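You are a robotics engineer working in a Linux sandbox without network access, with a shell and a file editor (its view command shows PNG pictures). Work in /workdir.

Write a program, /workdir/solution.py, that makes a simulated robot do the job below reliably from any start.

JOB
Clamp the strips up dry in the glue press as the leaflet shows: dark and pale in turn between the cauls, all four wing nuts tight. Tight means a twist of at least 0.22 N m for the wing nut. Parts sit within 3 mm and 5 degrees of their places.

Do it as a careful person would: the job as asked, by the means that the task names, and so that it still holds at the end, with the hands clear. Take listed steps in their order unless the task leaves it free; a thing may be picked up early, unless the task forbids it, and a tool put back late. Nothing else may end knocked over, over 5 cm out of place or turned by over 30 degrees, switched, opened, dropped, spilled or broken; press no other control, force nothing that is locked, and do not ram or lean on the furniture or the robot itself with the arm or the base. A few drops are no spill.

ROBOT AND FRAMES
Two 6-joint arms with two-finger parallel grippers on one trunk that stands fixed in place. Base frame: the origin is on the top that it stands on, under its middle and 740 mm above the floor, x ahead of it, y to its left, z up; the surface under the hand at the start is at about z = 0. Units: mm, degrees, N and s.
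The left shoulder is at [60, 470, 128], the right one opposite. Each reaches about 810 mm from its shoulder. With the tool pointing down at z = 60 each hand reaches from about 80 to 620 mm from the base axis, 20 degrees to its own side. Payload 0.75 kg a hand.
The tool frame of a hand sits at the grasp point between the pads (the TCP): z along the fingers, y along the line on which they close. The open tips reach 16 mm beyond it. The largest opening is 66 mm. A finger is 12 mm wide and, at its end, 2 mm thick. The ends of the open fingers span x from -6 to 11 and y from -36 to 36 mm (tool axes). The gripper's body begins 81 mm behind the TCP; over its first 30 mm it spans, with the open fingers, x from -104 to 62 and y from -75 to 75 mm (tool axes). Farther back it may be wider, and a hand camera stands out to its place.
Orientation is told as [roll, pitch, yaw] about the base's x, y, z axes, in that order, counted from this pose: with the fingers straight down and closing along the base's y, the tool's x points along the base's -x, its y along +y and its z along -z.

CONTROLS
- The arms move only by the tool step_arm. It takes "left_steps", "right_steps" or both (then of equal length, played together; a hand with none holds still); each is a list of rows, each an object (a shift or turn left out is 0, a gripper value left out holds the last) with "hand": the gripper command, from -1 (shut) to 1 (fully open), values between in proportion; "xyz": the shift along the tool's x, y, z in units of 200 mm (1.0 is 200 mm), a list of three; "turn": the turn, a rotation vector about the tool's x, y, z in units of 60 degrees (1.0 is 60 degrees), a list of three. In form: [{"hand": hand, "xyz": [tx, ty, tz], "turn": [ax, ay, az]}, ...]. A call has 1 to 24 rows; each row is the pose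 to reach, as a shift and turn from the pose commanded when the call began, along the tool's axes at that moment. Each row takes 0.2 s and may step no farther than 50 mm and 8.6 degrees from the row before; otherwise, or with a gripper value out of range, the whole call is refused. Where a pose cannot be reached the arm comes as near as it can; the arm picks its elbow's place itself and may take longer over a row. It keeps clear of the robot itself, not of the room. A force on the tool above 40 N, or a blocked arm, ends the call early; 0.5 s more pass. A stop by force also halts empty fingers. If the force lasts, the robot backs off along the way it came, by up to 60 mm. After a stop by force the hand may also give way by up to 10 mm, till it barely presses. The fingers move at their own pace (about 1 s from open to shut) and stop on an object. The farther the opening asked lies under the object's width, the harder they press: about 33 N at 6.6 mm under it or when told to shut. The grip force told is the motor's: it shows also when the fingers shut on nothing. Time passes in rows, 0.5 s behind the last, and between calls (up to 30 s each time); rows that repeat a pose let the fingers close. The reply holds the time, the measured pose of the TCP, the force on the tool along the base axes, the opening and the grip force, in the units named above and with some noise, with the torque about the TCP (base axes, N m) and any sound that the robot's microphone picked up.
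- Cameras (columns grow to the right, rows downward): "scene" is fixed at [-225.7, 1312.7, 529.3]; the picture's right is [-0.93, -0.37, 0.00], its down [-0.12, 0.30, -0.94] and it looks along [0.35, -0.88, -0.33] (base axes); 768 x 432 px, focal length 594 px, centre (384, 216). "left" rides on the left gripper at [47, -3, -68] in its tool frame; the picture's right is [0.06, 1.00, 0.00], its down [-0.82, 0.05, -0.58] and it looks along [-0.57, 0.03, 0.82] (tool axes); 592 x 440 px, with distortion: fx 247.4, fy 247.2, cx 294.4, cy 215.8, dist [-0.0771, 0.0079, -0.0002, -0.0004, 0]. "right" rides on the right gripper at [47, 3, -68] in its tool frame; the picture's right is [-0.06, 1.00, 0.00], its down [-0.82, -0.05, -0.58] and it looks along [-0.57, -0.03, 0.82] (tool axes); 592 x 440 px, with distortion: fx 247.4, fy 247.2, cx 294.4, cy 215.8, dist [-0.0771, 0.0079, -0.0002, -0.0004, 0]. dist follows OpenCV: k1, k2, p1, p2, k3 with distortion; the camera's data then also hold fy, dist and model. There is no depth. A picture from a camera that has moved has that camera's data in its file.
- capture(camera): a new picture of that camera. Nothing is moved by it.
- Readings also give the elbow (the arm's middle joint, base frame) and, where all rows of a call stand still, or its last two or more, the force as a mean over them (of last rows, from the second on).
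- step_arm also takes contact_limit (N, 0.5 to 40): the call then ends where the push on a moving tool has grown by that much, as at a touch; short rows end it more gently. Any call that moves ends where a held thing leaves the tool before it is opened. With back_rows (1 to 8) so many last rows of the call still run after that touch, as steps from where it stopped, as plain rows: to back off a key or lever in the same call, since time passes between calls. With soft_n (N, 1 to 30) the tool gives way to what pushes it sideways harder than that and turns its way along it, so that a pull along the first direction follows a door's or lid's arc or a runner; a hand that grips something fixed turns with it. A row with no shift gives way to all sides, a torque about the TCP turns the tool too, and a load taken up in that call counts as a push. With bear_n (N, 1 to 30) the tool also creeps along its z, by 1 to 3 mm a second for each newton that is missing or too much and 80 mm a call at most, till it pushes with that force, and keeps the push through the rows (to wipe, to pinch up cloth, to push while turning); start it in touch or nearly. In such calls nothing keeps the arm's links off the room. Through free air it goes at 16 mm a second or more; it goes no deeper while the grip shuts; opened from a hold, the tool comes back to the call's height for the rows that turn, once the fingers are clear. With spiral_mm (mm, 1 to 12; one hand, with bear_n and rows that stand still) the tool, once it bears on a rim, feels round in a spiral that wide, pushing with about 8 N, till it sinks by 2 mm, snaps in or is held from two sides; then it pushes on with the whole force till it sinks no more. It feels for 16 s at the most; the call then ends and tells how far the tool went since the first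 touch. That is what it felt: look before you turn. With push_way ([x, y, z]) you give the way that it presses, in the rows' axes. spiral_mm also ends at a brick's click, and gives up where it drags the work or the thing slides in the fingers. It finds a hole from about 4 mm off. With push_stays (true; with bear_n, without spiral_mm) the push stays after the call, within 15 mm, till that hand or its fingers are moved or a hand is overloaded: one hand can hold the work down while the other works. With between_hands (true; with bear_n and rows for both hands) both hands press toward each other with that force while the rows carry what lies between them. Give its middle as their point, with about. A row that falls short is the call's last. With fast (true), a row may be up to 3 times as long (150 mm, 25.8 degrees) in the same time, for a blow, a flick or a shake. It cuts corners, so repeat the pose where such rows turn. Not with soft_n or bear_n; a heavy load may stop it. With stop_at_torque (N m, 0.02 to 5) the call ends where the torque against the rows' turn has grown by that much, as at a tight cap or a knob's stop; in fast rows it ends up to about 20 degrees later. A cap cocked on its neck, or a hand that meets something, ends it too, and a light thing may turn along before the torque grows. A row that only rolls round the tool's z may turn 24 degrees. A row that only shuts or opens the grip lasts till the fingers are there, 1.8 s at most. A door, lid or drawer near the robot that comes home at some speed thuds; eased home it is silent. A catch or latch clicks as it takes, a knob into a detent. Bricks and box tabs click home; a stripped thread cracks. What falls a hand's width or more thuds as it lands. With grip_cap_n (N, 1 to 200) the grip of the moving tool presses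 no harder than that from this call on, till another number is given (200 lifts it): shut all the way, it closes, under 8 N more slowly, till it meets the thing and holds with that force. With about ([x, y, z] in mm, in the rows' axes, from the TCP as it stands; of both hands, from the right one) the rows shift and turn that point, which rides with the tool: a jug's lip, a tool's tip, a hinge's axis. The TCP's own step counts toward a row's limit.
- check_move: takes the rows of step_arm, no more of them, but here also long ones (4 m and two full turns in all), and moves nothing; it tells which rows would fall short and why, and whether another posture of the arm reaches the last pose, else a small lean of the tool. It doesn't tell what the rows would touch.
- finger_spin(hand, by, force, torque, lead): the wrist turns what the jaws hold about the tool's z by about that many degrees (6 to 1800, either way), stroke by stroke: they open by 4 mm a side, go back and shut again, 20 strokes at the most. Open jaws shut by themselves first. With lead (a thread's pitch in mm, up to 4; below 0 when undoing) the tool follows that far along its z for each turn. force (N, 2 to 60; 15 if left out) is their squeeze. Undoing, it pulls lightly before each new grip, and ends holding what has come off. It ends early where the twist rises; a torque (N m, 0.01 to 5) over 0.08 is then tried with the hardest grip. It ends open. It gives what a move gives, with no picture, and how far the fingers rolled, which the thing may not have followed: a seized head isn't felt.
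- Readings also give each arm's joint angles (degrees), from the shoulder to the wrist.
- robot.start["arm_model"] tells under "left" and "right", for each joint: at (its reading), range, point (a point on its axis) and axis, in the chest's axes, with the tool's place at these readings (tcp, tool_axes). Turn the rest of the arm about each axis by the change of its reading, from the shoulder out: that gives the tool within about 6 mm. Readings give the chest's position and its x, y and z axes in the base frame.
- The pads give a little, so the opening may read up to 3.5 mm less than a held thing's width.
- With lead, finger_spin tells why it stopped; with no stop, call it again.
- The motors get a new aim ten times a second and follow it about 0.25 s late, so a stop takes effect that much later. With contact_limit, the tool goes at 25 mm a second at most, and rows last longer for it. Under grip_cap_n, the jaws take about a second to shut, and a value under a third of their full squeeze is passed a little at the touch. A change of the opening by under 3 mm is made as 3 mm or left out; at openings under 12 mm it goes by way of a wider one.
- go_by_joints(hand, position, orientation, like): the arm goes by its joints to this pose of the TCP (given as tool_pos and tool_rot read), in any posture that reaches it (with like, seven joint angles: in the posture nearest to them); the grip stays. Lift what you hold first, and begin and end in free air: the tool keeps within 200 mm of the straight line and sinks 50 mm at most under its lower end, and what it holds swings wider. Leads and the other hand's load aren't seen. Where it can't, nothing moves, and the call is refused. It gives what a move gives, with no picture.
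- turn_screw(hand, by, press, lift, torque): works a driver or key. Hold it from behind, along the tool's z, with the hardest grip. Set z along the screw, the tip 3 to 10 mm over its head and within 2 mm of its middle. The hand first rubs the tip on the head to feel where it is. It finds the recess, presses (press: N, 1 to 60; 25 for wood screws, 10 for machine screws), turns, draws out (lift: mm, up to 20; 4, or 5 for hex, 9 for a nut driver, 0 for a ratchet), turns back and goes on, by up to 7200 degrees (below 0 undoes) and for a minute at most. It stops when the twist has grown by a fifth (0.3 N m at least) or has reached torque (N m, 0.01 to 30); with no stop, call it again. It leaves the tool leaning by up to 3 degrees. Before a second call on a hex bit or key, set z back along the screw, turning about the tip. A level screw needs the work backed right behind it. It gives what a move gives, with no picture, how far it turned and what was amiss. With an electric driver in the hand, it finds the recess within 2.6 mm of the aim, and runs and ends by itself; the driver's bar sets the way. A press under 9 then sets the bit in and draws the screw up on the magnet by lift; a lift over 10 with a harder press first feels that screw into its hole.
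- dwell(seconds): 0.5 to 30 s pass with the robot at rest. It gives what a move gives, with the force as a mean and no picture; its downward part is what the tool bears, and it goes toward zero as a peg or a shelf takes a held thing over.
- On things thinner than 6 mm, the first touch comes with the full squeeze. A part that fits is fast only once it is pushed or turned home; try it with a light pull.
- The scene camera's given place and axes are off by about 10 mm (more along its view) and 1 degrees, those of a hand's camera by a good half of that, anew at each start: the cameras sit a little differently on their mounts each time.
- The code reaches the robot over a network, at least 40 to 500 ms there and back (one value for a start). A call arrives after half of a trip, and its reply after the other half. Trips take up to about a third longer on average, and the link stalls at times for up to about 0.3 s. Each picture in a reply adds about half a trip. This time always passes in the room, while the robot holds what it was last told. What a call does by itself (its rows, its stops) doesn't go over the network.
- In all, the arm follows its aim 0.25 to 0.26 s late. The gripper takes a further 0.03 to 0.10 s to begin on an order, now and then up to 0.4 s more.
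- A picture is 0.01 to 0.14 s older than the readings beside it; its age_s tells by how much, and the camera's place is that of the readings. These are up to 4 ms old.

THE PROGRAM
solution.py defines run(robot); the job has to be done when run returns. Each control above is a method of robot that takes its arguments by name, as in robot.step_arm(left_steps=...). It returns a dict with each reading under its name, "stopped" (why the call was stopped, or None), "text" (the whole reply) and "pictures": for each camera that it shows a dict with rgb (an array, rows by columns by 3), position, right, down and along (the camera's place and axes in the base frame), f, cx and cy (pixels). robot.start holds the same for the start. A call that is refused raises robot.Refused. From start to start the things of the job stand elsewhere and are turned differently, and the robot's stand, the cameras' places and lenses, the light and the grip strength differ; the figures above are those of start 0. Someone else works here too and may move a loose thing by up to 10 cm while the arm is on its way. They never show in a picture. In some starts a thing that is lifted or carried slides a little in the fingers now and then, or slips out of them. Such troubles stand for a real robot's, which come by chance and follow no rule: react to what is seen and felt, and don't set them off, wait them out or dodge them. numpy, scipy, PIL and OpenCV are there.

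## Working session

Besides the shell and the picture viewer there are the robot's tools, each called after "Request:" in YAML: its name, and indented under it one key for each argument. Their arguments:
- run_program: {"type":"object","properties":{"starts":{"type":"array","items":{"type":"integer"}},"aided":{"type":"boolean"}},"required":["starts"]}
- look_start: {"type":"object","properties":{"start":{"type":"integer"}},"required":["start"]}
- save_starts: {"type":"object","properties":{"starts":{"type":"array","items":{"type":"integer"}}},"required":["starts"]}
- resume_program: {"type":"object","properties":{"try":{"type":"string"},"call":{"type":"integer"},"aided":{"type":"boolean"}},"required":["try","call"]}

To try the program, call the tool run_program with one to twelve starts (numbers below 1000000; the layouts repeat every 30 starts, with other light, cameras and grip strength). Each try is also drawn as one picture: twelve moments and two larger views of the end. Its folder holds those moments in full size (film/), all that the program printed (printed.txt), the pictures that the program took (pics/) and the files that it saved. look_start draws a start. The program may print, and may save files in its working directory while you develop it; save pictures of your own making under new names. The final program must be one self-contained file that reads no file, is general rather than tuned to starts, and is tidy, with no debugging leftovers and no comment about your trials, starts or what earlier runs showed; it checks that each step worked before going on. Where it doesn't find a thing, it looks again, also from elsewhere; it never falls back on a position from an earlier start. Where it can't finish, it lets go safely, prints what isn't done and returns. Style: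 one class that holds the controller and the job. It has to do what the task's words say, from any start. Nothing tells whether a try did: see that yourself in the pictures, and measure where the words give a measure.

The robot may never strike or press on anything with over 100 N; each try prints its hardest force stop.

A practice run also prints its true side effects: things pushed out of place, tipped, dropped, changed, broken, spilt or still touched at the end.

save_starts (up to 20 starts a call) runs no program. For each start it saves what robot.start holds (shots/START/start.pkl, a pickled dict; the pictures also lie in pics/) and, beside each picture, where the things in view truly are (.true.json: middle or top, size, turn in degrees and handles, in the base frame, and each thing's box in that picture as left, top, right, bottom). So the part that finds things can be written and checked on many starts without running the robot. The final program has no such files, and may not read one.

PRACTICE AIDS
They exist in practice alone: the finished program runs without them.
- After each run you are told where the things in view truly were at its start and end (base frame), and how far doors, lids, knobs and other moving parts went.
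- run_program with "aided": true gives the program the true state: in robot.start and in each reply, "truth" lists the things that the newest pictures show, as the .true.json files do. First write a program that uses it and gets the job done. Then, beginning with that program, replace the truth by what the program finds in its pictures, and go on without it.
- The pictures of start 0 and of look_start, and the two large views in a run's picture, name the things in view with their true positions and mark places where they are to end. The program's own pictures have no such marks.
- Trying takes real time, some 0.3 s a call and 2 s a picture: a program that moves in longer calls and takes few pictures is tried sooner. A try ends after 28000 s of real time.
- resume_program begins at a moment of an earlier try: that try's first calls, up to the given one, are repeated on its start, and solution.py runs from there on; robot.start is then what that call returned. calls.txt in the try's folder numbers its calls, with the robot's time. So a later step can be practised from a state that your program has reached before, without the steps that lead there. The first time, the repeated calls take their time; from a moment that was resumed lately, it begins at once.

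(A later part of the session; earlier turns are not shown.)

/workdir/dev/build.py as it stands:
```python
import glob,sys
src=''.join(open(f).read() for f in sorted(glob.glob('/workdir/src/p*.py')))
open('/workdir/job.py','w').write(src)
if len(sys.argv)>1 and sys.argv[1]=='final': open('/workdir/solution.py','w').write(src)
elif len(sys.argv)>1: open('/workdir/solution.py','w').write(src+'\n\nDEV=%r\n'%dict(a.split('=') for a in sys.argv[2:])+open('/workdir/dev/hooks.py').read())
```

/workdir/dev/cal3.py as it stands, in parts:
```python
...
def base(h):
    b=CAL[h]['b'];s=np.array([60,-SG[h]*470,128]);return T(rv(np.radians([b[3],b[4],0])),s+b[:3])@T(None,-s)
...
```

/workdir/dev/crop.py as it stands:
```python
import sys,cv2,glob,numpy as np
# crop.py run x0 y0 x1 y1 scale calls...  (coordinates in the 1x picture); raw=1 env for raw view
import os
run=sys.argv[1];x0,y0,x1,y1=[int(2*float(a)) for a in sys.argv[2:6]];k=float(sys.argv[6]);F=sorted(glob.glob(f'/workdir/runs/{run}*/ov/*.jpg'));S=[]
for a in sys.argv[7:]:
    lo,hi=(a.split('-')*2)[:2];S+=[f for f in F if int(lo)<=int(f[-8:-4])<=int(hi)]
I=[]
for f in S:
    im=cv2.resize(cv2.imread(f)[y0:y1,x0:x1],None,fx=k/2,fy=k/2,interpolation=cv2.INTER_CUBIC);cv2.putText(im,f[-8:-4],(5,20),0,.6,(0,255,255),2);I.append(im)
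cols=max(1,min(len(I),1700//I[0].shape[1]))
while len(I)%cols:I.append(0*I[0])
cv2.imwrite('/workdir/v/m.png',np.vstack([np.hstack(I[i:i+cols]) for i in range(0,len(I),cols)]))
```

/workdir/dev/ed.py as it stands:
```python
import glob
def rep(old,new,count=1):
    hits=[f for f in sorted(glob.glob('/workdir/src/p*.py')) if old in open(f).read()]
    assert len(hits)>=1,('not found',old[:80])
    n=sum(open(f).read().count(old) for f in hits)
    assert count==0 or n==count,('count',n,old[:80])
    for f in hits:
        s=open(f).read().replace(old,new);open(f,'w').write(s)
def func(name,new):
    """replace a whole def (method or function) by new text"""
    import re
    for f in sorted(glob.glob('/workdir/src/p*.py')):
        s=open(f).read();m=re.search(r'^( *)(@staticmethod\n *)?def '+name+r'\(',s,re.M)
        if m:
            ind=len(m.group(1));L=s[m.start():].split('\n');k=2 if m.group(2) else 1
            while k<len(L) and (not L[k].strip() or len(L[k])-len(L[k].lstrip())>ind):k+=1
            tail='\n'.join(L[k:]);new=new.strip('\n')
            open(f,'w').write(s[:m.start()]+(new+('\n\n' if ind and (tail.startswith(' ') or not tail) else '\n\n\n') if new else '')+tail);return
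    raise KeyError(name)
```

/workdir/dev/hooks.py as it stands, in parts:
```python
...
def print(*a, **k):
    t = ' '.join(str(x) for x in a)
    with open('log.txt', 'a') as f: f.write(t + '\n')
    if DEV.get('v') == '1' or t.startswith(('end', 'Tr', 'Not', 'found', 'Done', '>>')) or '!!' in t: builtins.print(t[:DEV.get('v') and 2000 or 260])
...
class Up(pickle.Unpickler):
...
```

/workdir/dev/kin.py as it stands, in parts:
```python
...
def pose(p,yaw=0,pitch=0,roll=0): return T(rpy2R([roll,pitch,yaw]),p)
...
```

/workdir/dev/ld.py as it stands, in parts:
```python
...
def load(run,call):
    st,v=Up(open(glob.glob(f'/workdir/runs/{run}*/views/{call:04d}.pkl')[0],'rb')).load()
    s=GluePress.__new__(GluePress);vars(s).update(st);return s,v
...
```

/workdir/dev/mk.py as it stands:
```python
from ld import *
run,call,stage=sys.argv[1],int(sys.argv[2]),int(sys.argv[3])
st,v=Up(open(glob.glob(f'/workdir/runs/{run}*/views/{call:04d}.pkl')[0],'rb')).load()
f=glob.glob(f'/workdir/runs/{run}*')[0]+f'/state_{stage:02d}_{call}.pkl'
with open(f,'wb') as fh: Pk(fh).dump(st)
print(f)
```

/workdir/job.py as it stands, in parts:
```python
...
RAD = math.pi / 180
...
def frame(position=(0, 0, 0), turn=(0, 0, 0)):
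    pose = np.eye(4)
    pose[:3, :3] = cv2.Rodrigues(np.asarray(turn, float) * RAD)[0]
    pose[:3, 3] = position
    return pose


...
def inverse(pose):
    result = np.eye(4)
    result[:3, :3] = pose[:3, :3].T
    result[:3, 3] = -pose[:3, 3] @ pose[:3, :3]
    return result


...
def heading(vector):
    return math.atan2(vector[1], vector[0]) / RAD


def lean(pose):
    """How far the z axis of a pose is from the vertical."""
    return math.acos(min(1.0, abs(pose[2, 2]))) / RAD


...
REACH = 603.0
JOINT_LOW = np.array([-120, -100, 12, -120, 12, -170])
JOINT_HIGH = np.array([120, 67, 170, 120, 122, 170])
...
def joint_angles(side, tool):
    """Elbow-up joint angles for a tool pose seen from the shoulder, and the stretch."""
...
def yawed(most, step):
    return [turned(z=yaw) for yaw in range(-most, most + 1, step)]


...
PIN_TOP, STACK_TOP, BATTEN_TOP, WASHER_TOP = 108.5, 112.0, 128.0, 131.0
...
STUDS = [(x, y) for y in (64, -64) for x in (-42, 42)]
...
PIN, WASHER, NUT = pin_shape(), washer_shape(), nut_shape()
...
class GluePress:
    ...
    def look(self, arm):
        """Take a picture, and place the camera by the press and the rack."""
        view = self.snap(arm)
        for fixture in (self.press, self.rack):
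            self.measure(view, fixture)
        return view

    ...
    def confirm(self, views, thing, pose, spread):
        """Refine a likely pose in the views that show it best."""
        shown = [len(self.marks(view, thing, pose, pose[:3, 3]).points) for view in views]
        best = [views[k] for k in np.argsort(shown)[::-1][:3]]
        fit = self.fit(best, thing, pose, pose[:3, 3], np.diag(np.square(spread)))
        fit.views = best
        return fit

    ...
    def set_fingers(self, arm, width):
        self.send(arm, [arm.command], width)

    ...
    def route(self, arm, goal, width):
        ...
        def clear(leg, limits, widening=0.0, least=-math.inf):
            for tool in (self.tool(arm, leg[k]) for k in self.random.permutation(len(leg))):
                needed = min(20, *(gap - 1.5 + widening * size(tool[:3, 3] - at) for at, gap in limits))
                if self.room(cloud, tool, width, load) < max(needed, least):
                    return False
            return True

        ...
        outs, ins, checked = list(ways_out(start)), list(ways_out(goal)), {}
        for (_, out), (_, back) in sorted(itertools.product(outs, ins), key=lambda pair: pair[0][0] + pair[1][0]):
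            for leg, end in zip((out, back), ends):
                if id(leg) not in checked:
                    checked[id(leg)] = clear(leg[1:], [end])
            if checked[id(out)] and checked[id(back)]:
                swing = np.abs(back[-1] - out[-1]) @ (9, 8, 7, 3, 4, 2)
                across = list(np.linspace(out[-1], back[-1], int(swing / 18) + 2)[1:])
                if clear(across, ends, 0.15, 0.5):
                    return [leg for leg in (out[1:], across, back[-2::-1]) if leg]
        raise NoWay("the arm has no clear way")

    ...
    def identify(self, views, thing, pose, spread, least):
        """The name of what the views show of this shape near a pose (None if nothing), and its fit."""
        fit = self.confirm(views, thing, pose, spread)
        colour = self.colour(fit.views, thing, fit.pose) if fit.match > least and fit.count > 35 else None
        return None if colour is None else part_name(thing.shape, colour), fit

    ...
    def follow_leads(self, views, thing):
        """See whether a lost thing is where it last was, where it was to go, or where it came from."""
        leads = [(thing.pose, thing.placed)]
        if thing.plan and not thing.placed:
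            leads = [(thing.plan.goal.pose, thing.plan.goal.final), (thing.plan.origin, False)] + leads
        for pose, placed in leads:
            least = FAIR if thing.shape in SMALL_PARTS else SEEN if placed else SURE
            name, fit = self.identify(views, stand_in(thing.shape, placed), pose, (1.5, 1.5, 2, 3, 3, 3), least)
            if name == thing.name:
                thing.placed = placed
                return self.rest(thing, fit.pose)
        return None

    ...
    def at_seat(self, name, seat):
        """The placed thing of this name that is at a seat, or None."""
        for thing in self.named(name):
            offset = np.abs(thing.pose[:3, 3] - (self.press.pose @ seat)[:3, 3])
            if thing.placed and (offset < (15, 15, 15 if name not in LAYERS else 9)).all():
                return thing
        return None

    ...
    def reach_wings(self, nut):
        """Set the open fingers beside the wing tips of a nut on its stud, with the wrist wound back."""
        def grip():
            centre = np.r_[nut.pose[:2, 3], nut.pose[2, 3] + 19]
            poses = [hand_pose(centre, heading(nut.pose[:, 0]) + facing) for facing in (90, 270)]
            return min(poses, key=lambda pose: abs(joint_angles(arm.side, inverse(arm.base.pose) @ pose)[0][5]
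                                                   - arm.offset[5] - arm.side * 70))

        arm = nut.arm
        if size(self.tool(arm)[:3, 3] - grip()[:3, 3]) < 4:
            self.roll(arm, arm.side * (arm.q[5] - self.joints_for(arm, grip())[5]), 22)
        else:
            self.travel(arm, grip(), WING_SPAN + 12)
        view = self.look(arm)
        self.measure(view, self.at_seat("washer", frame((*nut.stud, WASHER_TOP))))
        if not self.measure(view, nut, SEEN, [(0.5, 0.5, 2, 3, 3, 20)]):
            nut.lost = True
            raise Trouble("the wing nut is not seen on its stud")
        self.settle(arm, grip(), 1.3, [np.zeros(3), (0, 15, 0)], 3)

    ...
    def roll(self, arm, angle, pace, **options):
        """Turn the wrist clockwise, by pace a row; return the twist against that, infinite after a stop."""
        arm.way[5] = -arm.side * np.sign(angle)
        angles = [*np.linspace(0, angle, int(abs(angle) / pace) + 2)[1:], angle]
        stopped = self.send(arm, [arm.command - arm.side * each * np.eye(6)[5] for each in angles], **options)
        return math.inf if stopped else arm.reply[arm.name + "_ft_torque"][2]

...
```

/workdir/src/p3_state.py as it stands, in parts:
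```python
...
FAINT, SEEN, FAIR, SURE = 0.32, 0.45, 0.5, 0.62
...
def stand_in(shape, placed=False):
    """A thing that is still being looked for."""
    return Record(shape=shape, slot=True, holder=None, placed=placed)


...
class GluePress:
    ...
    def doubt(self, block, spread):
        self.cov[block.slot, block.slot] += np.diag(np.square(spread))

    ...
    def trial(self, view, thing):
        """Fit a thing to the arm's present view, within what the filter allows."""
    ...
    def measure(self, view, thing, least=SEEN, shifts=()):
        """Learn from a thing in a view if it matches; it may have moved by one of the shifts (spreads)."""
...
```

```bash
cd /workdir; grep -v "settle\|see washer" runs/034_start6/log.txt | awk -F'[][]' '$2>1086 || $2==""' | cut -c1-170 | head -130
```

```text
found wing nut 866 moved [6.32 0.51 4.49] lean 59 placed False
   [1087] grip 42.6 force 25.0
   [1088] -- stopped in row 12 (right hand): the torque grew by the amount asked; the commanded pose is now the measured on | []
   [1089] turn 180 went 76 False drag 0.16 [inf]
   [1091] see wing nut: ok 0.68*/0.69 n176 twist [ 0.11  0.07  0.21 -0.21 -0.06  0.  ]
   [1093] nut [ 41.55 -64.02 131.57] head -155 lean 0.5 q6 -59 right
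   [1094] grip 42.1 force 25.9
   [1096] turn 180 went 180 True drag 0.14500000000000002 [0.15]
   [1098] see wing nut: ok 0.60*/0.65 n187 twist [-0.07  0.27  0.15 -0.15  0.16 -0.08]
   [1099] nut [ 41.49 -63.83 131.07] head 25 lean 0.5 q6 -60 right
   [1100] grip 43.9 force 25.3
   [1102] turn 180 went 180 True drag 0.15 [0.18]
   [1104] see wing nut: ok 0.69*/0.71 n159 twist [-0.08  0.22 -0.07  0.32 -0.51 -0.29]
   [1106] nut [ 41.44 -63.66 130.37] head -155 lean 0.7 q6 -60 right
   [1107] grip 43.9 force 25.0
   [1108] -- stopped in row 8 (right hand): the torque grew by the amount asked; the commanded pose is now the measured one | []
   [1109] turn 180 went 58 False drag 0.15 [inf]
   [1112] see wing nut: NO 0.39*/0.39 n197 twist [-0.4   0.56  1.02 -0.03  0.01  2.19]
Trying again, as the wing nut is not seen on its stud.
   [1112] recover
   [1114] find_again wing nut [240.94  63.83 130.03]
   [1120] identify None 0.42 n335 [240.41  63.73 130.32] lean 0 roll 0 [222.5 199.5 191. ]
   [1120] identify None 0.39 n131 [142.35  62.95   0.94] lean 15 roll 3 [136.  126.  116.5]
   [1120] identify None 0.40 n116 [144.08  12.     0.56] lean 10 roll 3 [139.5 130.5 121. ]
   [1120] identify wing nut 0.51 n82 [221.64  28.55  -0.49] lean 4 roll -4 [113.  107.5  99.5]
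   [1120] identify wing nut 0.45 n78 [221.1   53.33   0.89] lean 3 roll -1 [113.5 105.5  95. ]
   [1120] identify None 0.35 n81 [221.44  10.28  -0.96] lean 1 roll 0 [116.5 110.  102.5]
   [1120] identify None 0.41 n124 [142.66  32.48   2.19] lean 14 roll 1 [138.5 128.5 121. ]
   [1120] identify wing nut 0.50 n74 [221.95  -5.33  -2.07] lean 2 roll -1 [113.5 106.   97.5]
   [1120] identify None 0.40 n88 [221.23  80.52   0.13] lean 4 roll 3 [108.5 100.5  92.5]
   [1120] identify None 0.42 n103 [142.22 -36.07  -1.79] lean 13 roll -1 [144.  135.5 126.5]
   [1120] identify wing nut 0.48 n75 [221.97 -42.25  -1.7 ] lean 2 roll 1 [111.  103.   96.5]
   [1120] identify None 0.40 n139 [220.06  47.06  24.53] lean 5 roll -2 [125. 122. 115.]
   [1120] identify None 0.36 n165 [219.92  13.39  22.61] lean 4 roll 1 [131.  126.  119.5]
   [1120] identify None 0.39 n166 [220.8   64.23  23.94] lean 4 roll -1 [181.5 181.  180.5]
   [1120] identify None 0.36 n248 [219.78 115.61  29.92] lean 86 roll -19 [219. 213. 200.]
   [1120] identify None 0.39 n196 [229.04 -37.29  26.83] lean 1 roll 0 [204.5 201.  192. ]
   [1120] identify None 0.41 n149 [219.68  51.97  29.19] lean 4 roll -1 [123. 116. 106.]
   [1120] identify None 0.37 n185 [219.92 -26.15  28.64] lean 6 roll -4 [215.5 212.  205. ]
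   [1125] identify None 0.52 n27 [224.55  29.72   5.8 ] lean 9 roll -5 None
   [1152] see press: ok 0.81 n123 twist [-0.76  1.41  0.83  0.01 -0.01  0.1 ]
   [1167] identify None 0.41 n397 [240.21  63.43 130.84] lean 2 roll 1 [184.  178.5 162.5]
   [1167] identify None 0.37 n144 [223.38 -43.57  -6.28] lean 5 roll -4 [88.5 81.5 72.5]
   [1167] identify None 0.36 n244 [8.84 2.79 0.39] lean 7 roll 2 [116.5 113.5 113.5]
   [1167] identify None 0.41 n126 [ 336.61 -117.26   32.2 ] lean 65 roll -6 [124.5 130.  124. ]
   [1167] identify None 0.38 n202 [448.37 -43.68  22.52] lean 7 roll -3 [121.  119.5 116.5]
   [1167] identify None 0.39 n327 [ 12.39 -36.67  40.93] lean 83 roll 11 [53.5 64.5 78. ]
   [1197] see press: ok 0.62 n126 twist [-1.81 -0.09 -0.43 -0.02  0.15 -0.04]
   [1197] see rack: ok 0.83 n104 twist [ 0.31  0.01  1.84 -0.01 -0.18 -0.01]
   [1199] identify None 0.59 n125 [412.26 675.19  -1.56] lean 4 roll -4 [241.5 190.  146. ]
   [1199] identify None 0.53 n130 [472.63 673.93   3.07] lean 6 roll -6 [212.  161.  120.5]
   [1199] identify None 0.54 n105 [348.7  677.34  -1.86] lean 10 roll -0 [199.  164.  131.5]
   [1199] identify None 0.40 n109 [301.49 642.98  -1.78] lean 3 roll -2 [76.5 61.  46.5]
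   [1199] identify None 0.41 n122 [362.2  642.11  -2.17] lean 9 roll -9 [98.  84.5 69. ]
   [1199] identify None 0.56 n127 [411.46 662.07  -0.6 ] lean 3 roll -2 [233.5 185.5 146. ]
   [1199] identify None 0.40 n117 [240.25 644.65   0.67] lean 9 roll 6 [80.5 58.  41. ]
   [1199] identify None 0.43 n161 [468.47 639.19   2.95] lean 11 roll 4 [245.5 199.  156.5]
   [1199] identify None 0.37 n143 [409.44 645.79   9.51] lean 89 roll 6 [152.5 119.5 101. ]
   [1199] identify None 0.52 n101 [349.61 661.8   -1.27] lean 2 roll -1 [207.5 167.  136. ]
   [1199] identify None 0.45 n132 [350.58 647.52  13.33] lean 90 roll -7 [242.5 199.  158.5]
   [1199] identify None 0.55 n119 [472.29 675.43  14.09] lean 7 roll -7 [244.5 192.5 149.5]
   [1199] identify None 0.55 n126 [412.86 663.34  15.97] lean 2 roll -2 [245.5 199.5 155. ]
   [1199] identify None 0.51 n105 [354.56 679.33  17.9 ] lean 3 roll 1 [232.5 187.  142.5]
   [1199] identify None 0.53 n106 [354.82 659.97  17.68] lean 2 roll -1 [246. 200. 157.]
   [1199] identify None 0.41 n113 [304.8  631.37  20.55] lean 9 roll 3 [101.   76.5  58. ]
   [1199] identify None 0.50 n132 [413.27 645.88  17.08] lean 3 roll 3 [245.5 197.5 155.5]
   [1199] identify None 0.54 n122 [413.19 679.16  16.22] lean 5 roll -5 [246.5 196.  151. ]
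   [1199] identify None 0.39 n124 [231.15 666.3   19.34] lean 12 roll 12 [254.  230.5 184.5]
   [1199] identify None 0.48 n136 [471.81 665.02  14.96] lean 3 roll -3 [245.5 195.  153. ]
   [1199] identify None 0.47 n156 [471.43 649.46  15.96] lean 3 roll 1 [247.5 198.5 157.5]
   [1199] identify None 0.38 n104 [294.61 677.52  19.95] lean 5 roll -0 [218.5 180.5 147.5]
   [1199] identify None 0.44 n119 [285.12 632.87  26.77] lean 75 roll -6 [213.5 181.5 152.5]
   [1199] identify None 0.51 n115 [472.04 678.88  25.18] lean 3 roll -2 [179. 133.  94.]
   [1199] identify None 0.49 n122 [413.47 655.23  25.61] lean 3 roll -2 [231.  182.  141.5]
   [1199] identify None 0.49 n125 [413.22 669.5   25.41] lean 4 roll -4 [233. 187. 146.]
   [1199] identify None 0.43 n147 [472.39 664.25  26.29] lean 3 roll 1 [173.5 128.   93. ]
   [1199] identify None 0.49 n132 [413.49 640.63  25.59] lean 10 roll 10 [244.  203.5 160. ]
   [1199] identify None 0.36 n124 [236.62 659.96  26.69] lean 9 roll 7 [254.  232.5 185. ]
   [1199] identify None 0.50 n111 [355.39 655.81  26.4 ] lean 5 roll -0 [249.5 206.  160.5]
   [1199] identify None 0.52 n108 [355.38 675.67  23.79] lean 5 roll 3 [237.  192.5 148.5]
   [1199] identify None 0.40 n113 [238.75 677.93  28.04] lean 8 roll -1 [254.  232.5 181.5]
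   [1199] identify None 0.40 n113 [312.11 625.87  23.62] lean 4 roll 0 [83. 67. 55.]
   [1199] identify None 0.43 n120 [461.4  667.38  23.13] lean 4 roll -3 [231.  180.5 139. ]
   [1199] identify None 0.42 n112 [297.68 661.74  27.03] lean 6 roll 2 [229.  184.5 147.5]
   [1231] identify None 0.39 n262 [240.3   63.44 130.75] lean 2 roll -1 [163.5 150.  147.5]
   [1231] identify None 0.54 n139 [477.01 674.22   2.08] lean 8 roll -0 [234.5 179.5 135.5]
   [1231] identify None 0.53 n100 [356.83 674.5    1.76] lean 3 roll 0 [236.5 197.  162.5]
   [1231] identify None 0.39 n138 [154.33 451.34  -4.65] lean 1 roll -1 [83.5 77.  69.5]
   [1231] identify None 0.41 n115 [285.15 647.77  -1.92] lean 7 roll -7 [111.  88.  74.]
   [1231] identify None 0.36 n130 [246.5  646.76   0.52] lean 4 roll -2 [80. 65. 53.]
   [1231] identify wing nut 0.46 n97 [224.07 647.94   4.5 ] lean 9 roll -5 [119.  99.  84.]
   [1231] identify None 0.54 n106 [417.03 661.93   1.47] lean 5 roll 2 [231. 188. 143.]
   [1231] identify None 0.58 n101 [421.05 677.49  -1.77] lean 9 roll -1 [233.5 197.5 155.5]
   [1231] identify None 0.39 n129 [353.81 648.11  10.35] lean 89 roll -1 [200.  174.5 145.5]
   [1231] identify None 0.37 n108 [305.95 649.41  -2.04] lean 2 roll 2 [91. 80. 71.]
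   [1231] identify None 0.43 n139 [464.13 642.58   0.87] lean 3 roll -2 [160.  125.5  99. ]
   [1231] identify None 0.39 n119 [277.41 632.11  21.41] lean 3 roll -2 [105.   90.   76.5]
   [1231] identify None 0.56 n131 [229.57 638.4   16.9 ] lean 4 roll -4 [187.5 154.5 126. ]
   [1231] identify None 0.37 n125 [242.34 632.04  19.66] lean 8 roll -5 [166. 141. 118.]
   [1231] identify None 0.49 n102 [406.46 663.58  18.3 ] lean 11 roll -1 [226.  194.5 158. ]
   [1231] identify None 0.39 n111 [335.42 673.79  21.29] lean 9 roll 1 [169.5 142.  118. ]
   [1231] identify None 0.49 n103 [403.07 680.9   21.55] lean 2 roll 2 [228.  175.  131.5]
   [1231] identify None 0.51 n108 [349.68 649.01  19.45] lean 5 roll -5 [246. 205. 168.]
   [1231] identify None 0.40 n124 [301.47 632.37  18.28] lean 11 roll -11 [161.  138.5 114.5]
   [1231] identify None 0.35 n115 [335.74 625.65  18.73] lean 8 roll 7 [120.5 104.5  87.5]
   [1231] identify None 0.38 n120 [276.78 629.53  26.01] lean 3 roll -3 [108.5  90.5  78.5]
   [1231] identify None 0.54 n154 [457.14 654.38  27.49] lean 16 roll 3 [217.5 170.  132.5]
   [1231] identify None 0.36 n208 [449.02 -18.86  26.05] lean 9 roll -6 [109. 108. 100.]
   [1231] identify None 0.38 n112 [333.77 666.95  26.75] lean 6 roll -0 [177. 139. 110.]
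   [1231] identify None 0.35 n127 [243.39 627.21  29.07] lean 8 roll 1 [166.5 141.5 116.5]
   [1231] identify None 0.48 n112 [288.56 665.48  25.56] lean 2 roll 0 [227.5 181.5 141. ]
   [1231] identify None 0.53 n108 [347.27 643.05  26.45] lean 6 roll -5 [236.  196.5 161.5]
   [1231] identify None 0.43 n204 [448.97  -0.93  27.92] lean 10 roll 2 [132.  130.  119.5]
   [1231] identify None 0.52 n154 [457.82 673.61  27.56] lean 18 roll 2 [229.5 177.5 132.5]
   [1231] identify None 0.49 n150 [468.71 666.    25.09] lean 11 roll 1 [212.5 167.  126.5]
Trying again, as a wing nut is lost.
   [1236] recover
   [1238] find_again wing nut [240.94  63.83 130.  ]
   [1244] identify None 0.42 n344 [240.56  63.95 130.45] lean 3 roll 2 [219. 194. 181.]
   [1244] identify None 0.39 n129 [142.37  63.93   1.33] lean 14 roll -3 [140.  130.5 119.5]
   [1244] identify None 0.41 n112 [144.39  13.52   0.81] lean 8 roll 1 [141.  131.  123.5]
   [1244] identify wing nut 0.45 n81 [221.21  31.14  -0.88] lean 3 roll 3 [111.  104.5  97. ]
   [1244] identify None 0.41 n125 [142.85  49.58   0.45] lean 13 roll 5 [139.5 130.5 121. ]
   [1244] identify None 0.42 n122 [142.47  33.63   1.04] lean 14 roll 0 [143.5 133.5 124.5]
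   [1244] identify None 0.41 n89 [221.14  78.2    0.04] lean 3 roll 2 [106.5  98.5  91.5]
   [1244] identify wing nut 0.46 n80 [221.74  -6.48  -1.77] lean 3 roll -3 [111.5 104.5  97. ]
   [1244] identify wing nut 0.47 n86 [221.15  54.73   0.68] lean 3 roll -1 [106.5  98.   90. ]
   [1244] identify None 0.43 n79 [221.07 -41.99   1.25] lean 7 roll -6 [106.   99.5  91.5]
   [1244] identify wing nut 0.49 n80 [221.73  14.53  -3.72] lean 1 roll -1 [113. 108. 101.]
   [1244] identify None 0.35 n104 [142.93 109.12   1.37] lean 13 roll -1 [146. 134. 123.]
```

```bash
cd /workdir; python3 dev/crop.py 034 170 110 430 330 2.4 1003 1030 1112 1116 1118 1120
```

```text
(no output)
```

View /workdir/v/m.png

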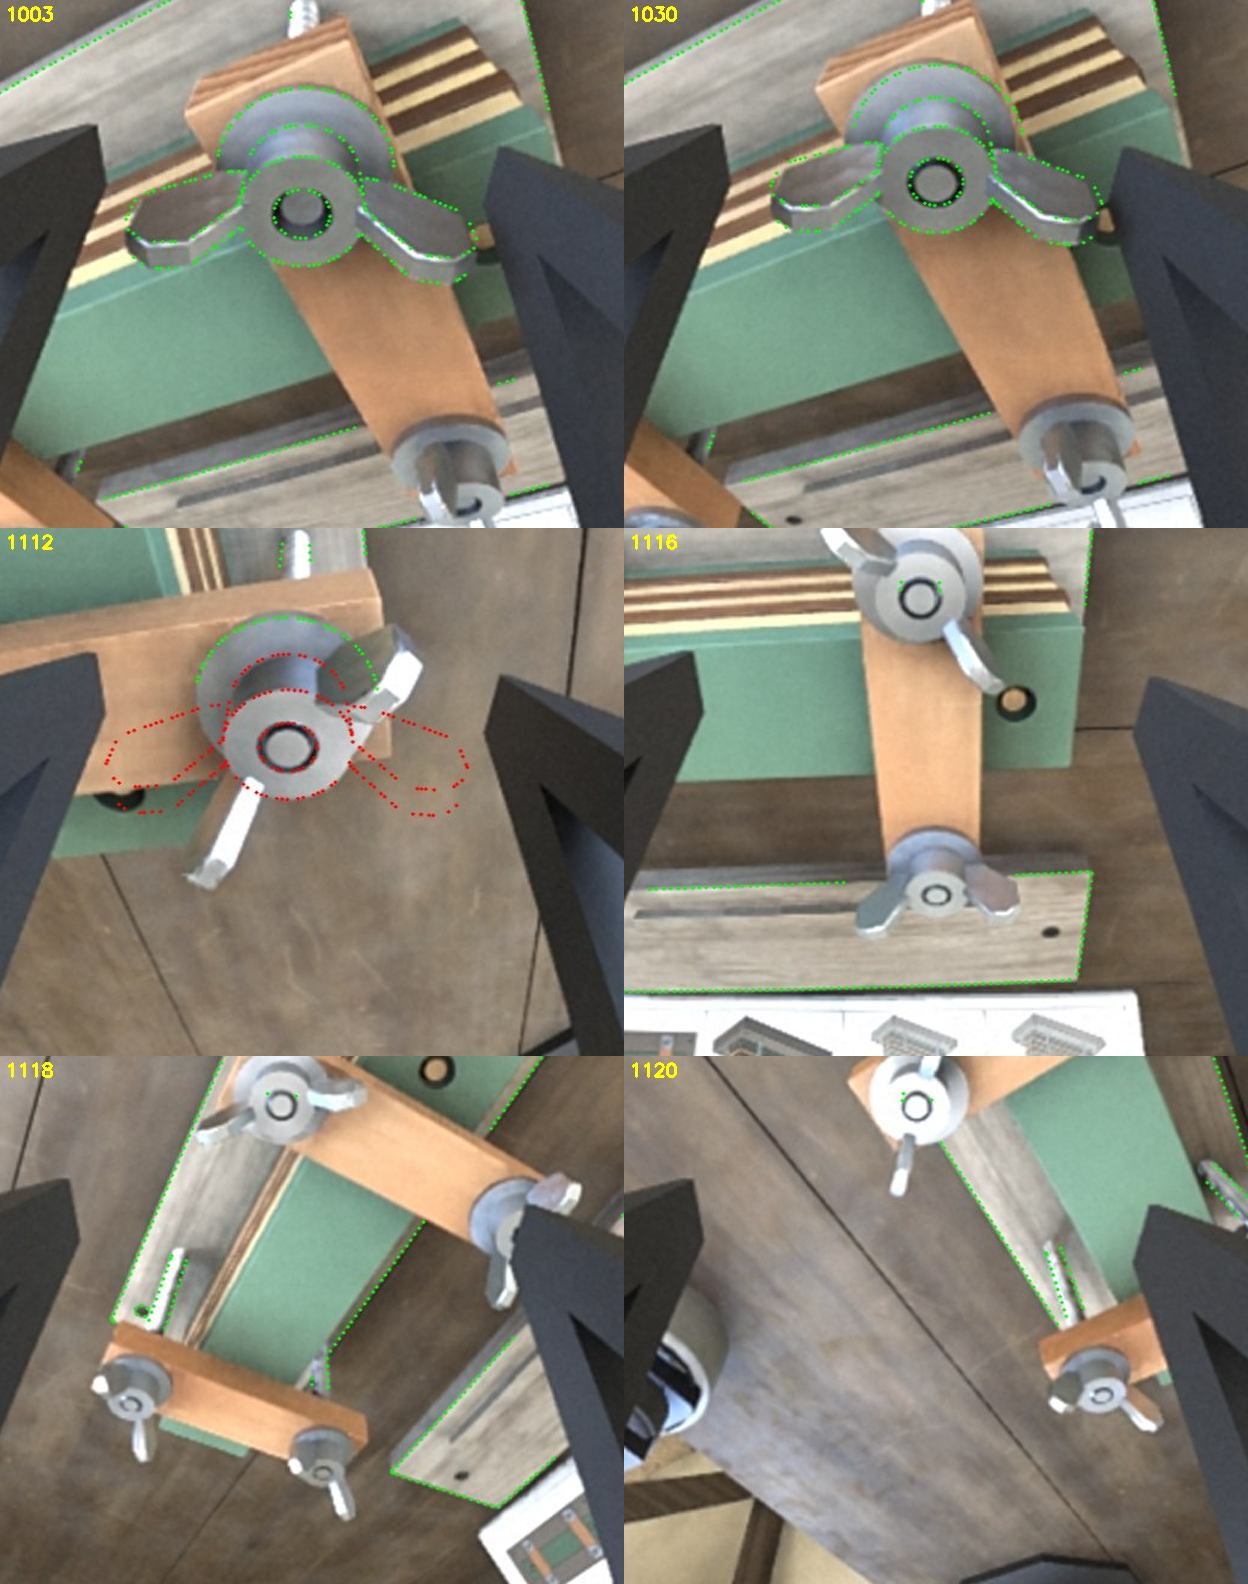

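```bash
cd /workdir; tail -4 runs/034_start6/moves.txt | awk '{printf "%d side %d q0", $1,$2; for(i=5;i<=10;i++) printf " %.0f",$i; printf " goal"; for(i=11;i<=16;i++) printf " %.0f",$i; printf " got"; for(i=17;i<=22;i++) printf " %.0f",$i; print ""}'; grep -v identify runs/034_start6/log.txt | tail -12 | cut -c1-250; tail -8 runs/034_start6/calls.txt | cut -c1-300; python3 - <<'E'
import numpy as np,glob
for f in sorted(glob.glob('/workdir/runs/*/moves.txt')):
    M=np.loadtxt(f,ndmin=2)
    if M.shape[1]<22: continue
    q=M[:,16:22]
    print(f[14:26],len(M),'min',q.min(0).round(),'max',q.max(0).round())
E
```

```text
1678 side -1 q0 41 -8 85 -2 102 -21 goal 12 -2 79 0 102 41 got 12 -2 79 -0 102 41
1682 side -1 q0 28 -35 108 0 107 57 goal 28 -33 101 0 112 57 got 28 -33 99 0 112 57
1683 side 1 q0 2 -18 99 1 95 0 goal 2 -18 99 1 95 0 got 2 -18 99 0 96 0
1684 side -1 q0 28 -33 99 0 112 57 goal 3 -17 98 -1 97 2 got 3 -17 98 -2 97 2
Trying again, as a wing nut is lost.
   [1567] recover
   [1569] find_again wing nut [240.94  63.85 129.97]
   [1581] see rack: NO 0.36 n64 twist [-0.03  0.06 -0.05 -0.01  0.02  0.02]
   [1602] see press: ok 0.79 n127 twist [-0.68  1.21  0.82 -0.01 -0.02  0.08]
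   [1631] see press: ok 0.73 n117 twist [-1.68 -0.05 -0.45 -0.02  0.15  0.1 ]
   [1631] see rack: ok 0.85 n102 twist [ 0.28 -0.21  1.6  -0.   -0.16 -0.03]
   [1647] see press: ok 0.57 n128 twist [-1.83  0.02 -0.41  0.    0.16 -0.07]
   [1647] see rack: ok 0.83 n102 twist [ 0.37  0.18  1.99  0.   -0.2   0.01]
   [1680] !! stopped in row 9 (right hand): the arm was blocked (upper arm on something outside); the commanded pose is now | []
Not done, as the right arm was stopped: tightening.
end: stage 23 call 1684 pics 300 wall 5500 cpu 4392
1677 4302.6 s capture
1678 4307.1 s step_arm
1679 4307.4 s capture
1680 4310.3 s step_arm
1681 4311.4 s step_arm
1682 4313.6 s step_arm
1683 4315.4 s step_arm
1684 4318.0 s step_arm
007_start0/m 26 min [ -21.  -36.   47.  -22.   45. -124.] max [ 85.  25. 122.   6. 108. 134.]
008_start0/m 40 min [   2.  -36.   46.  -22.   45. -123.] max [ 85.  35. 122.   6. 110. 134.]
009_start0/m 49 min [  2. -18.  54. -38.  40. -44.] max [ 90.  36. 120.  25.  99.  93.]
010_start0/m 2 min [  4. -18.  69.  -5.  90.   4.] max [64. 20. 98.  0. 99. 36.]
011_start0/m 2 min [  4. -18.  70.  -5.  90.   4.] max [ 64.  20.  98.   0. 100.  36.]
012_start0/m 7 min [  4. -18.  98.  -5.  51.   4.] max [ 55.  13. 116.   0.  99.  58.]
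013_start0/m 31 min [  4. -18.  47.  -5.  49. -19.] max [ 69.  35. 119.   2. 100.  69.]
014_start0/m 112 min [ -6. -19.  44. -25.  42. -24.] max [ 72.  35. 141.   2. 103.  83.]
015_start0/m 15 min [  5. -18.  41.  -8.  88. -23.] max [ 65.  54.  99.  18. 105.  59.]
016_start0/m 35 min [  3. -18.  53.  -5.  51. -71.] max [ 70.  47.  99.  10.  99. 126.]
017_start0/m 39 min [  2. -18.  59. -18.  58. -73.] max [78. 41. 99.  4. 99. 82.]
018_start0/m 9 min [  4. -18.  45.  -5.  81. -45.] max [42. 49. 99.  1. 99.  4.]
019_start0/m 14 min [  4. -18.  45.  -5.  81. -45.] max [61. 49. 99.  2. 99. 93.]
020_start0/m 16 min [61. 21. 74.  0. 83. 95.] max [61. 22. 75.  1. 85. 99.]
021_start0/m 7 min [ 61.  21.  74.   0.  83. 100.] max [ 61.  22.  75.   1.  84. 102.]
022_start0/m 21 min [  4. -18.  48. -38.  57. -50.] max [ 91.  47. 101.  17.  99.  91.]
023_start1/m 171 min [   2.  -36.   41.  -22.   41. -134.] max [ 78.  39. 125.  12. 108. 133.]
023_start2/m 243 min [ -36.  -36.   32.  -31.   23. -156.] max [ 79.  46. 148.  21. 116. 141.]
023_start3/m 78 min [   2.  -36.   44.  -22.   45. -125.] max [ 78.  35. 122.   5. 107. 133.]
024_start3/m 2 min [  2. -18.  75.  -8.  80.  -1.] max [ 64.  17.  99.  -0. 100.  46.]
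025_start10/ 40 min [   1.  -36.   29.  -20.   45. -124.] max [ 78.  55. 122.  19. 109. 132.]
025_start11/ 41 min [   2.  -37.   40.  -19.   45. -133.] max [ 83.  46. 127.  14. 111. 132.]
025_start4/m 40 min [   1.  -36.   45.  -24.   44. -123.] max [ 84.  48. 122.  14. 108. 138.]
025_start5/m 41 min [   2.  -37.   44.  -24.   44. -131.] max [ 79.  46. 122.  11. 108. 131.]
025_start6/m 40 min [   1.  -36.   41.  -18.   42. -124.] max [ 79.  49. 122.   6. 108. 132.]
025_start7/m 41 min [   2.  -36.   49.  -19.   45. -132.] max [ 91.  43. 124.  11. 110. 133.]
025_start8/m 40 min [  -1.  -37.   48.  -25.   46. -124.] max [ 83.  46. 122.  19. 109. 132.]
025_start9/m 40 min [   1.  -36.   48.  -19.   44. -125.] max [ 84.  45. 122.  13. 109. 132.]
026_start0/m 250 min [   2.  -18.   48.  -15.   51. -158.] max [ 75.  47. 101.  24. 100. 145.]
027_start0/m 44 min [   1.  -19.   72.   -5.   79. -152.] max [ 73.  23. 100.   2. 100. 144.]
028_start1/m 57 min [  -2.  -36.   50.  -18.   44. -134.] max [ 78.  35. 121.  11. 108. 133.]
028_start2/m 405 min [ -36.  -36.   34.  -31.   22. -156.] max [ 79.  55. 148.  22. 118. 141.]
028_start3/m 53 min [  -8.  -36.   42.  -27.   37. -125.] max [ 78.  36. 122.   9. 107. 133.]
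028_start6/m 414 min [  -5.  -36.   30.  -30.   38. -125.] max [ 80.  53. 139.  35. 111. 150.]
030_start6/m 535 min [  1. -20.  42. -33.  22. -68.] max [ 59.  49. 147.   8.  97.  51.]
031_start6/m 29 min [ -7.  -7. 116.  -2.  51. -61.] max [ 12.  15. 127.  36.  68.  62.]
033_start6/m 29 min [  10.  -10.   82.   -9.   55. -105.] max [ 24.  36. 125.  63.  95.  58.]
034_start6/m 388 min [ -82.  -61.   52.  -40.   30. -142.] max [ 86.  46. 146.  49. 112. 153.]
```

View /workdir/runs/034_start6/film.png

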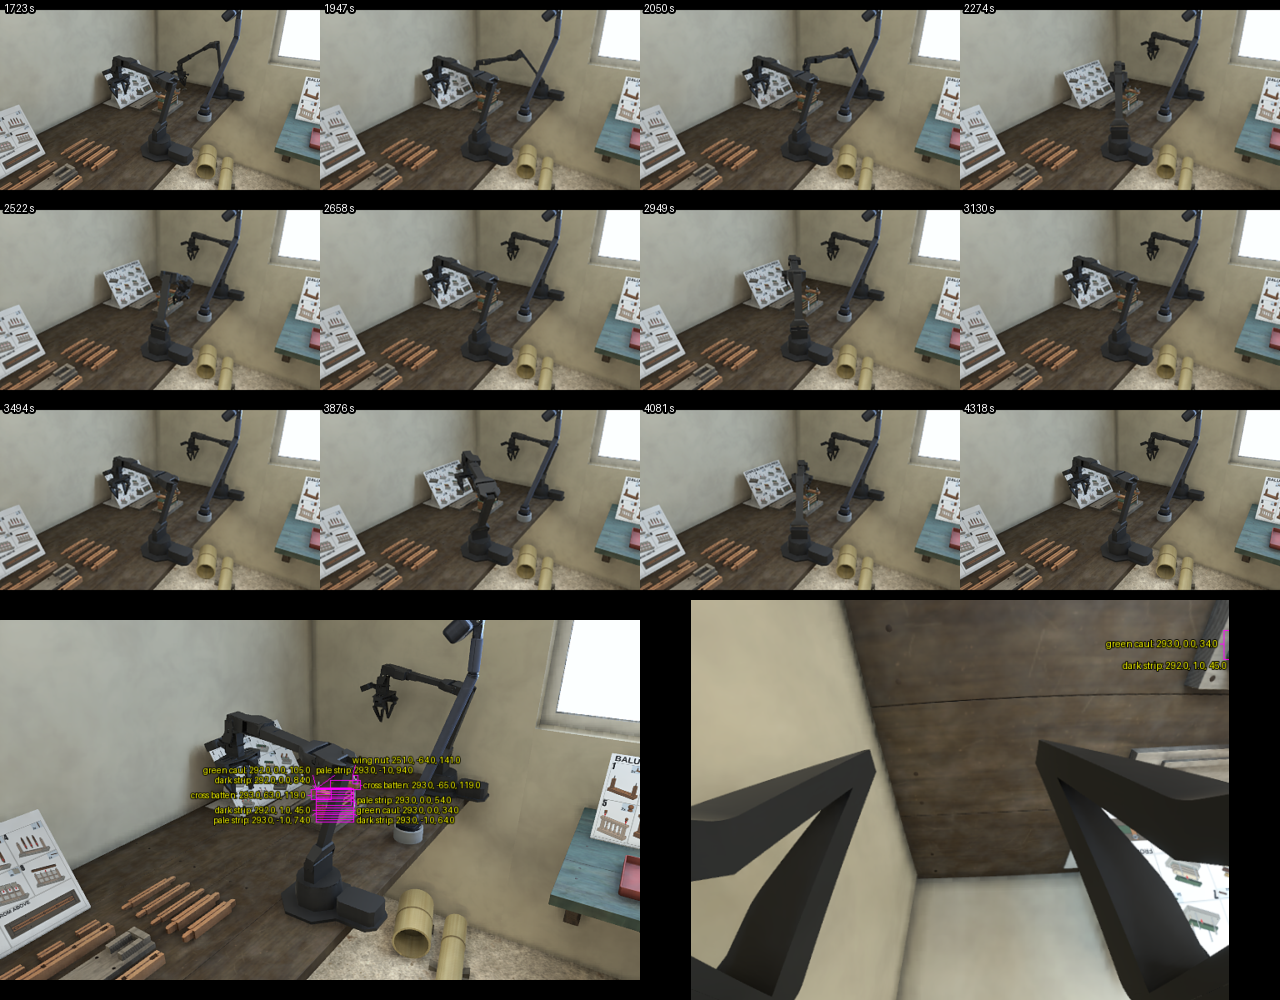

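```bash
cd /workdir/dev; 
python3 - <<'E'
from ed import *
func('solve','''    @staticmethod
    def allowed(arm, q):
        """Whether joint readings are within range, and keep the elbow off the side wall."""
        behind = -300 * math.sin(q[1] * RAD) * math.sin(q[0] * RAD)
        return (q > JOINT_LOW).all() and (q < JOINT_HIGH).all() and 470 + behind + 45 < max(arm.wall, 590)

    def solve(self, arm, tool):
        """Joint readings at which the tool truly is at a pose (None if out of reach), and the stretch."""
        q, stretch = joint_angles(arm.side, inverse(arm.base.pose) @ tool @ inverse(arm.slack.pose))
        q = q - arm.offset
        return q if stretch < REACH and self.allowed(arm, q) else None, stretch
''')
rep("if clear(across, ends, 0.15, 0.5):","if all(self.allowed(arm, q) for q in across) and clear(across, ends, 0.15, 0.5):")
rep('''        if not self.measure(view, nut, SEEN, [(0.5, 0.5, 2, 3, 3, 20)]):
            nut.lost = True''','''        if self.trial(view, nut).match < SURE:
            # The fingers may have come off the wings in the last stroke.
            fits = [self.confirm([view], nut, nut.pose @ spin, (0.5, 0.5, 1, 1, 1, 6)) for spin in yawed(90, 15)]
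            nut.pose = max(fits, key=lambda fit: fit.match).pose
        if not self.measure(view, nut, SEEN, [(0.5, 0.5, 2, 3, 3, 20)]):
            nut.lost = True''')
rep('''            name, fit = self.identify(views, stand_in(thing.shape, placed), pose, (1.5, 1.5, 2, 3, 3, 3), least)
''','''            spins = yawed(90, 10) if thing.shape is NUT and lean(pose) < 45 else [np.eye(4)]
            name, fit = max((self.identify(views, stand_in(thing.shape, placed), pose @ spin, (1.5, 1.5, 2, 3, 3, 3), least)
                             for spin in spins), key=lambda each: each[1].match)
''')
E
python3 - <<'E'
import numpy as np,glob
for f in sorted(glob.glob('/workdir/runs/0[23]*/moves.txt')):
    M=np.loadtxt(f,ndmin=2)
    q=M[:,16:22]; b=-300*np.sin(np.radians(q[:,1]))*np.sin(np.radians(q[:,0]))
    r=M[:,1]<0
    if r.any(): print(f[14:26],'right max behind %.0f'%b[r].max(),q[r][b[r].argmax()].round(), end=' | ')
E
cat > x10.py <<'E'
nuts=[s.at_seat("wing nut", frame((*stud, WASHER_TOP))) for stud in STUDS]
for n in nuts: n.lost=False
def curve(nut,mode):
    arm=nut.arm; s.reach_wings(nut); h0=heading(nut.pose[:,0]); drag=np.median(nut.drags)
    if mode=='tip': s.set_fingers(arm,0)
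    else:
        if arm.side*arm.q[5]>85: s.roll(arm,95,22)
        else: s.roll(arm,-85,22); 
        s.set_fingers(arm,mode); s.look(arm); s.roll(arm,25,9)
    q0=arm.q[5]; out=[]
    for k in range(45):
        t=s.roll(arm,2,9)-drag; out.append('%.0f:%.2f'%(arm.side*(q0-arm.q[5]),t))
        if t>0.6: break
    s.look(arm); w=arm.width; f=arm.reply[arm.name+'_wrist_force']
    s.roll(arm,-8,9)
    s.set_fingers(arm,58); s.doubt(nut,(.15,.15,.3,.7,.7,6)); s.reach_wings(nut)
    print('>>',nut.stud,mode,'w',w,f,'turned %.0f'%((h0-heading(nut.pose[:,0])+90)%180-90)); print('>>',' '.join(out[-24:]))
for n,m in zip(nuts,(26,26,0,'tip')): curve(n,m)
for n,m in zip(nuts,('tip',0,26,30)): curve(n,m)
E
python3 mk.py 034 1112 22; python3 build.py dev resume=/workdir/runs/034_start6/state_22_1112.pkl exp=/workdir/dev/x10.py
```

```text
022_start0/m right max behind 7 [  4. -18.  99.  -5.  99.   4.] | 023_start1/m right max behind 104 [ 59. -24. 120.   2.  54.  -1.] | 023_start2/m right max behind 130 [ 56. -32. 127.   3.  56.  -1.] | 023_start3/m right max behind 67 [ 27. -30. 106.   1. 107.  24.] | 024_start3/m right max behind 3 [  2. -18.  99.  -0. 100.  -1.] | 025_start10/ right max behind 63 [ 24. -31. 106.   2. 109.  24.] | 025_start11/ right max behind 144 [ 58. -35. 127.   2.  59.  -5.] | 025_start4/m right max behind 70 [ 65. -15. 113.   3.  55.  -2.] | 025_start5/m right max behind 87 [ 58. -20. 118.  -1.  55.  -2.] | 025_start6/m right max behind 70 [ 27. -31. 105.   0. 105.  26.] | 025_start7/m right max behind 141 [ 71. -30. 124.  -0.  58.  -0.] | 025_start8/m right max behind 79 [ 65. -17. 114.   7.  55.  -2.] | 025_start9/m right max behind 90 [ 66. -19. 117.   4.  54.  -3.] | 026_start0/m right max behind 7 [  4. -18.  98.  -5.  99.   5.] | 027_start0/m right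 max behind 7 [  4. -18.  98.  -5. 100.   4.] | 028_start1/m right max behind 104 [ 59. -24. 120.   2.  54.  -0.] | 028_start2/m right max behind 129 [ 55. -32. 127.   3.  55.  -1.] | 028_start3/m right max behind 68 [ 27. -30. 106.   1. 107.  24.] | 028_start6/m right max behind 70 [ 27. -31. 105.   0. 105.  26.] | 030_start6/m right max behind 28 [ 22. -15. 142.  -4.  32.   7.] | 031_start6/m right max behind 10 [ -7.  15. 124.  36.  61.  41.] | 033_start6/m right max behind 12 [ 19.  -7. 125.  -9.  56.  57.] | 034_start6/m right max behind 79 [ 27. -36. 109.   0. 107.  56.] | /workdir/runs/034_start6/state_22_1112.pkl
```

Request:
resume_program:
  try: "034_start6"
  call: 1112

```text
start 6: the program ran to its end; ended at 2464 s after 1 calls; force stops 0; side effects: none; picture: runs/035_start6/film.png
truly, at the start (base frame, mm): green caul middle [281.0, 189.0, 6.0], turned -1.0 degrees; dark strip middle [269.0, 263.0, 5.0], turned 6.0 degrees; pale strip middle [318.0, -271.0, 5.0], turned -2.0 degrees; dark strip middle [338.0, 334.0, 5.0], turned 0.0 degrees; pale strip middle [338.0, -334.0, 5.0], turned 0.0 degrees; dark strip middle [383.0, 498.0, 5.0], turned -28.0 degrees; pale strip middle [314.0, -464.0, 5.0], turned 135.0 degrees; green caul middle [298.0, -194.0, 6.0], turned -3.0 degrees; cross batten middle [407.0, 74.0, 8.0], turned -83.0 degrees; cross batten middle [389.0, -65.0, 8.0], turned -72.0 degrees; guide pin middle [500.0, 128.0, 54.0], turned -89.0 degrees; guide pin middle [506.0, -152.0, 54.0], turned -89.0 degrees; wide washer middle [473.0, 81.0, 28.0], turned -89.0 degrees; wide washer middle [475.0, 19.0, 28.0], turned -89.0 degrees; wide washer middle [476.0, -43.0, 28.0], turned -89.0 degrees; wide washer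 middle [477.0, -105.0, 28.0], turned -89.0 degrees
truly, at the end (base frame, mm): green caul middle [293.0, 0.0, 34.0], turned -90.0 degrees; dark strip middle [292.0, 1.0, 45.0], turned -90.0 degrees; pale strip middle [293.0, 0.0, 55.0], turned 90.0 degrees; dark strip middle [293.0, -1.0, 64.0], turned -90.0 degrees; pale strip middle [293.0, 0.0, 74.0], turned 90.0 degrees; dark strip middle [292.0, 0.0, 84.0], turned -90.0 degrees; pale strip middle [293.0, -1.0, 94.0], turned -90.0 degrees; green caul middle [292.0, 0.0, 105.0], turned 90.0 degrees; cross batten middle [293.0, -65.0, 119.0], turned 0.0 degrees; cross batten middle [293.0, 63.0, 119.0], turned 180.0 degrees; wide washer middle [250.0, -64.0, 128.0], turned -38.0 degrees; wide washer middle [251.0, 63.0, 128.0], turned -28.0 degrees; wide washer middle [334.0, 63.0, 129.0], turned -16.0 degrees; wide washer middle [334.0, -64.0, 129.0], turned -152.0 degrees; wing nut middle [251.0, -64.0, 141.0], turned -56.0 degrees; wing nut middle [251.0, 64.0, 141.0], turned 44.0 degrees
Traceback (most recent call last):
  File "solution.py", line 1951, in run
    if 'exp' in DEV: exec(open(DEV['exp']).read(), dict(globals(), job=job, s=job))
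                     ~~~~^^^^^^^^^^^^^^^^^^^^^^^^^^^^^^^^^^^^^^^^^^^^^^^^^^^^^^^^^^
  File "<string>"
>> n.py", line 1913, in roll
    r = super().roll(arm, *a, **k); s.tq.append(r); return r
                                    ^^^^
AttributeError: 'Dev' object has no attribute 'tq'. Did you mean: 't0'?

end: stage 0 call 1113 pics 0 wall 0 cpu 1
```

```bash
cd /workdir/dev; 
python3 - <<'E'
from ed import *
rep("470 + behind + 45 < max(arm.wall, 590)","470 + behind + 65 < max(arm.wall, 590)")
E
python3 - <<'E'
from ld import *
for f in sorted(glob.glob('/workdir/runs/02[58]*/state_01_*.pkl')):
    st=Up(open(f,'rb')).load(); print(f[14:26],'press y %.0f'%st['press'].pose[1,3],[round(a.wall) for a in st['arms']])
E
sed -i '1i s.tq=[]' x10.py; python3 build.py dev resume=/workdir/runs/034_start6/state_22_1112.pkl exp=/workdir/dev/x10.py
```

```text
025_start10/ press y 2 [690, 587]
025_start11/ press y -100 [690, 687]
025_start4/s press y -2 [690, 594]
025_start5/s press y -49 [690, 637]
025_start6/s press y -1 [695, 592]
025_start7/s press y -51 [690, 640]
025_start8/s press y -5 [692, 597]
025_start9/s press y -1 [690, 592]
028_start1/s press y -54 [690, 644]
028_start1/s press y -54 [690, 644]
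028_start1/s press y -54 [690, 644]
028_start1/s press y -53 [690, 644]
028_start1/s press y -54 [690, 644]
028_start1/s press y -54 [690, 644]
028_start2/s press y -103 [690, 692]
028_start3/s press y -1 [690, 590]
028_start3/s press y -1 [690, 590]
028_start3/s press y 1 [690, 590]
028_start3/s press y -1 [690, 590]
028_start3/s press y -1 [690, 590]
028_start3/s press y -1 [690, 590]
028_start6/s press y -1 [695, 592]
```

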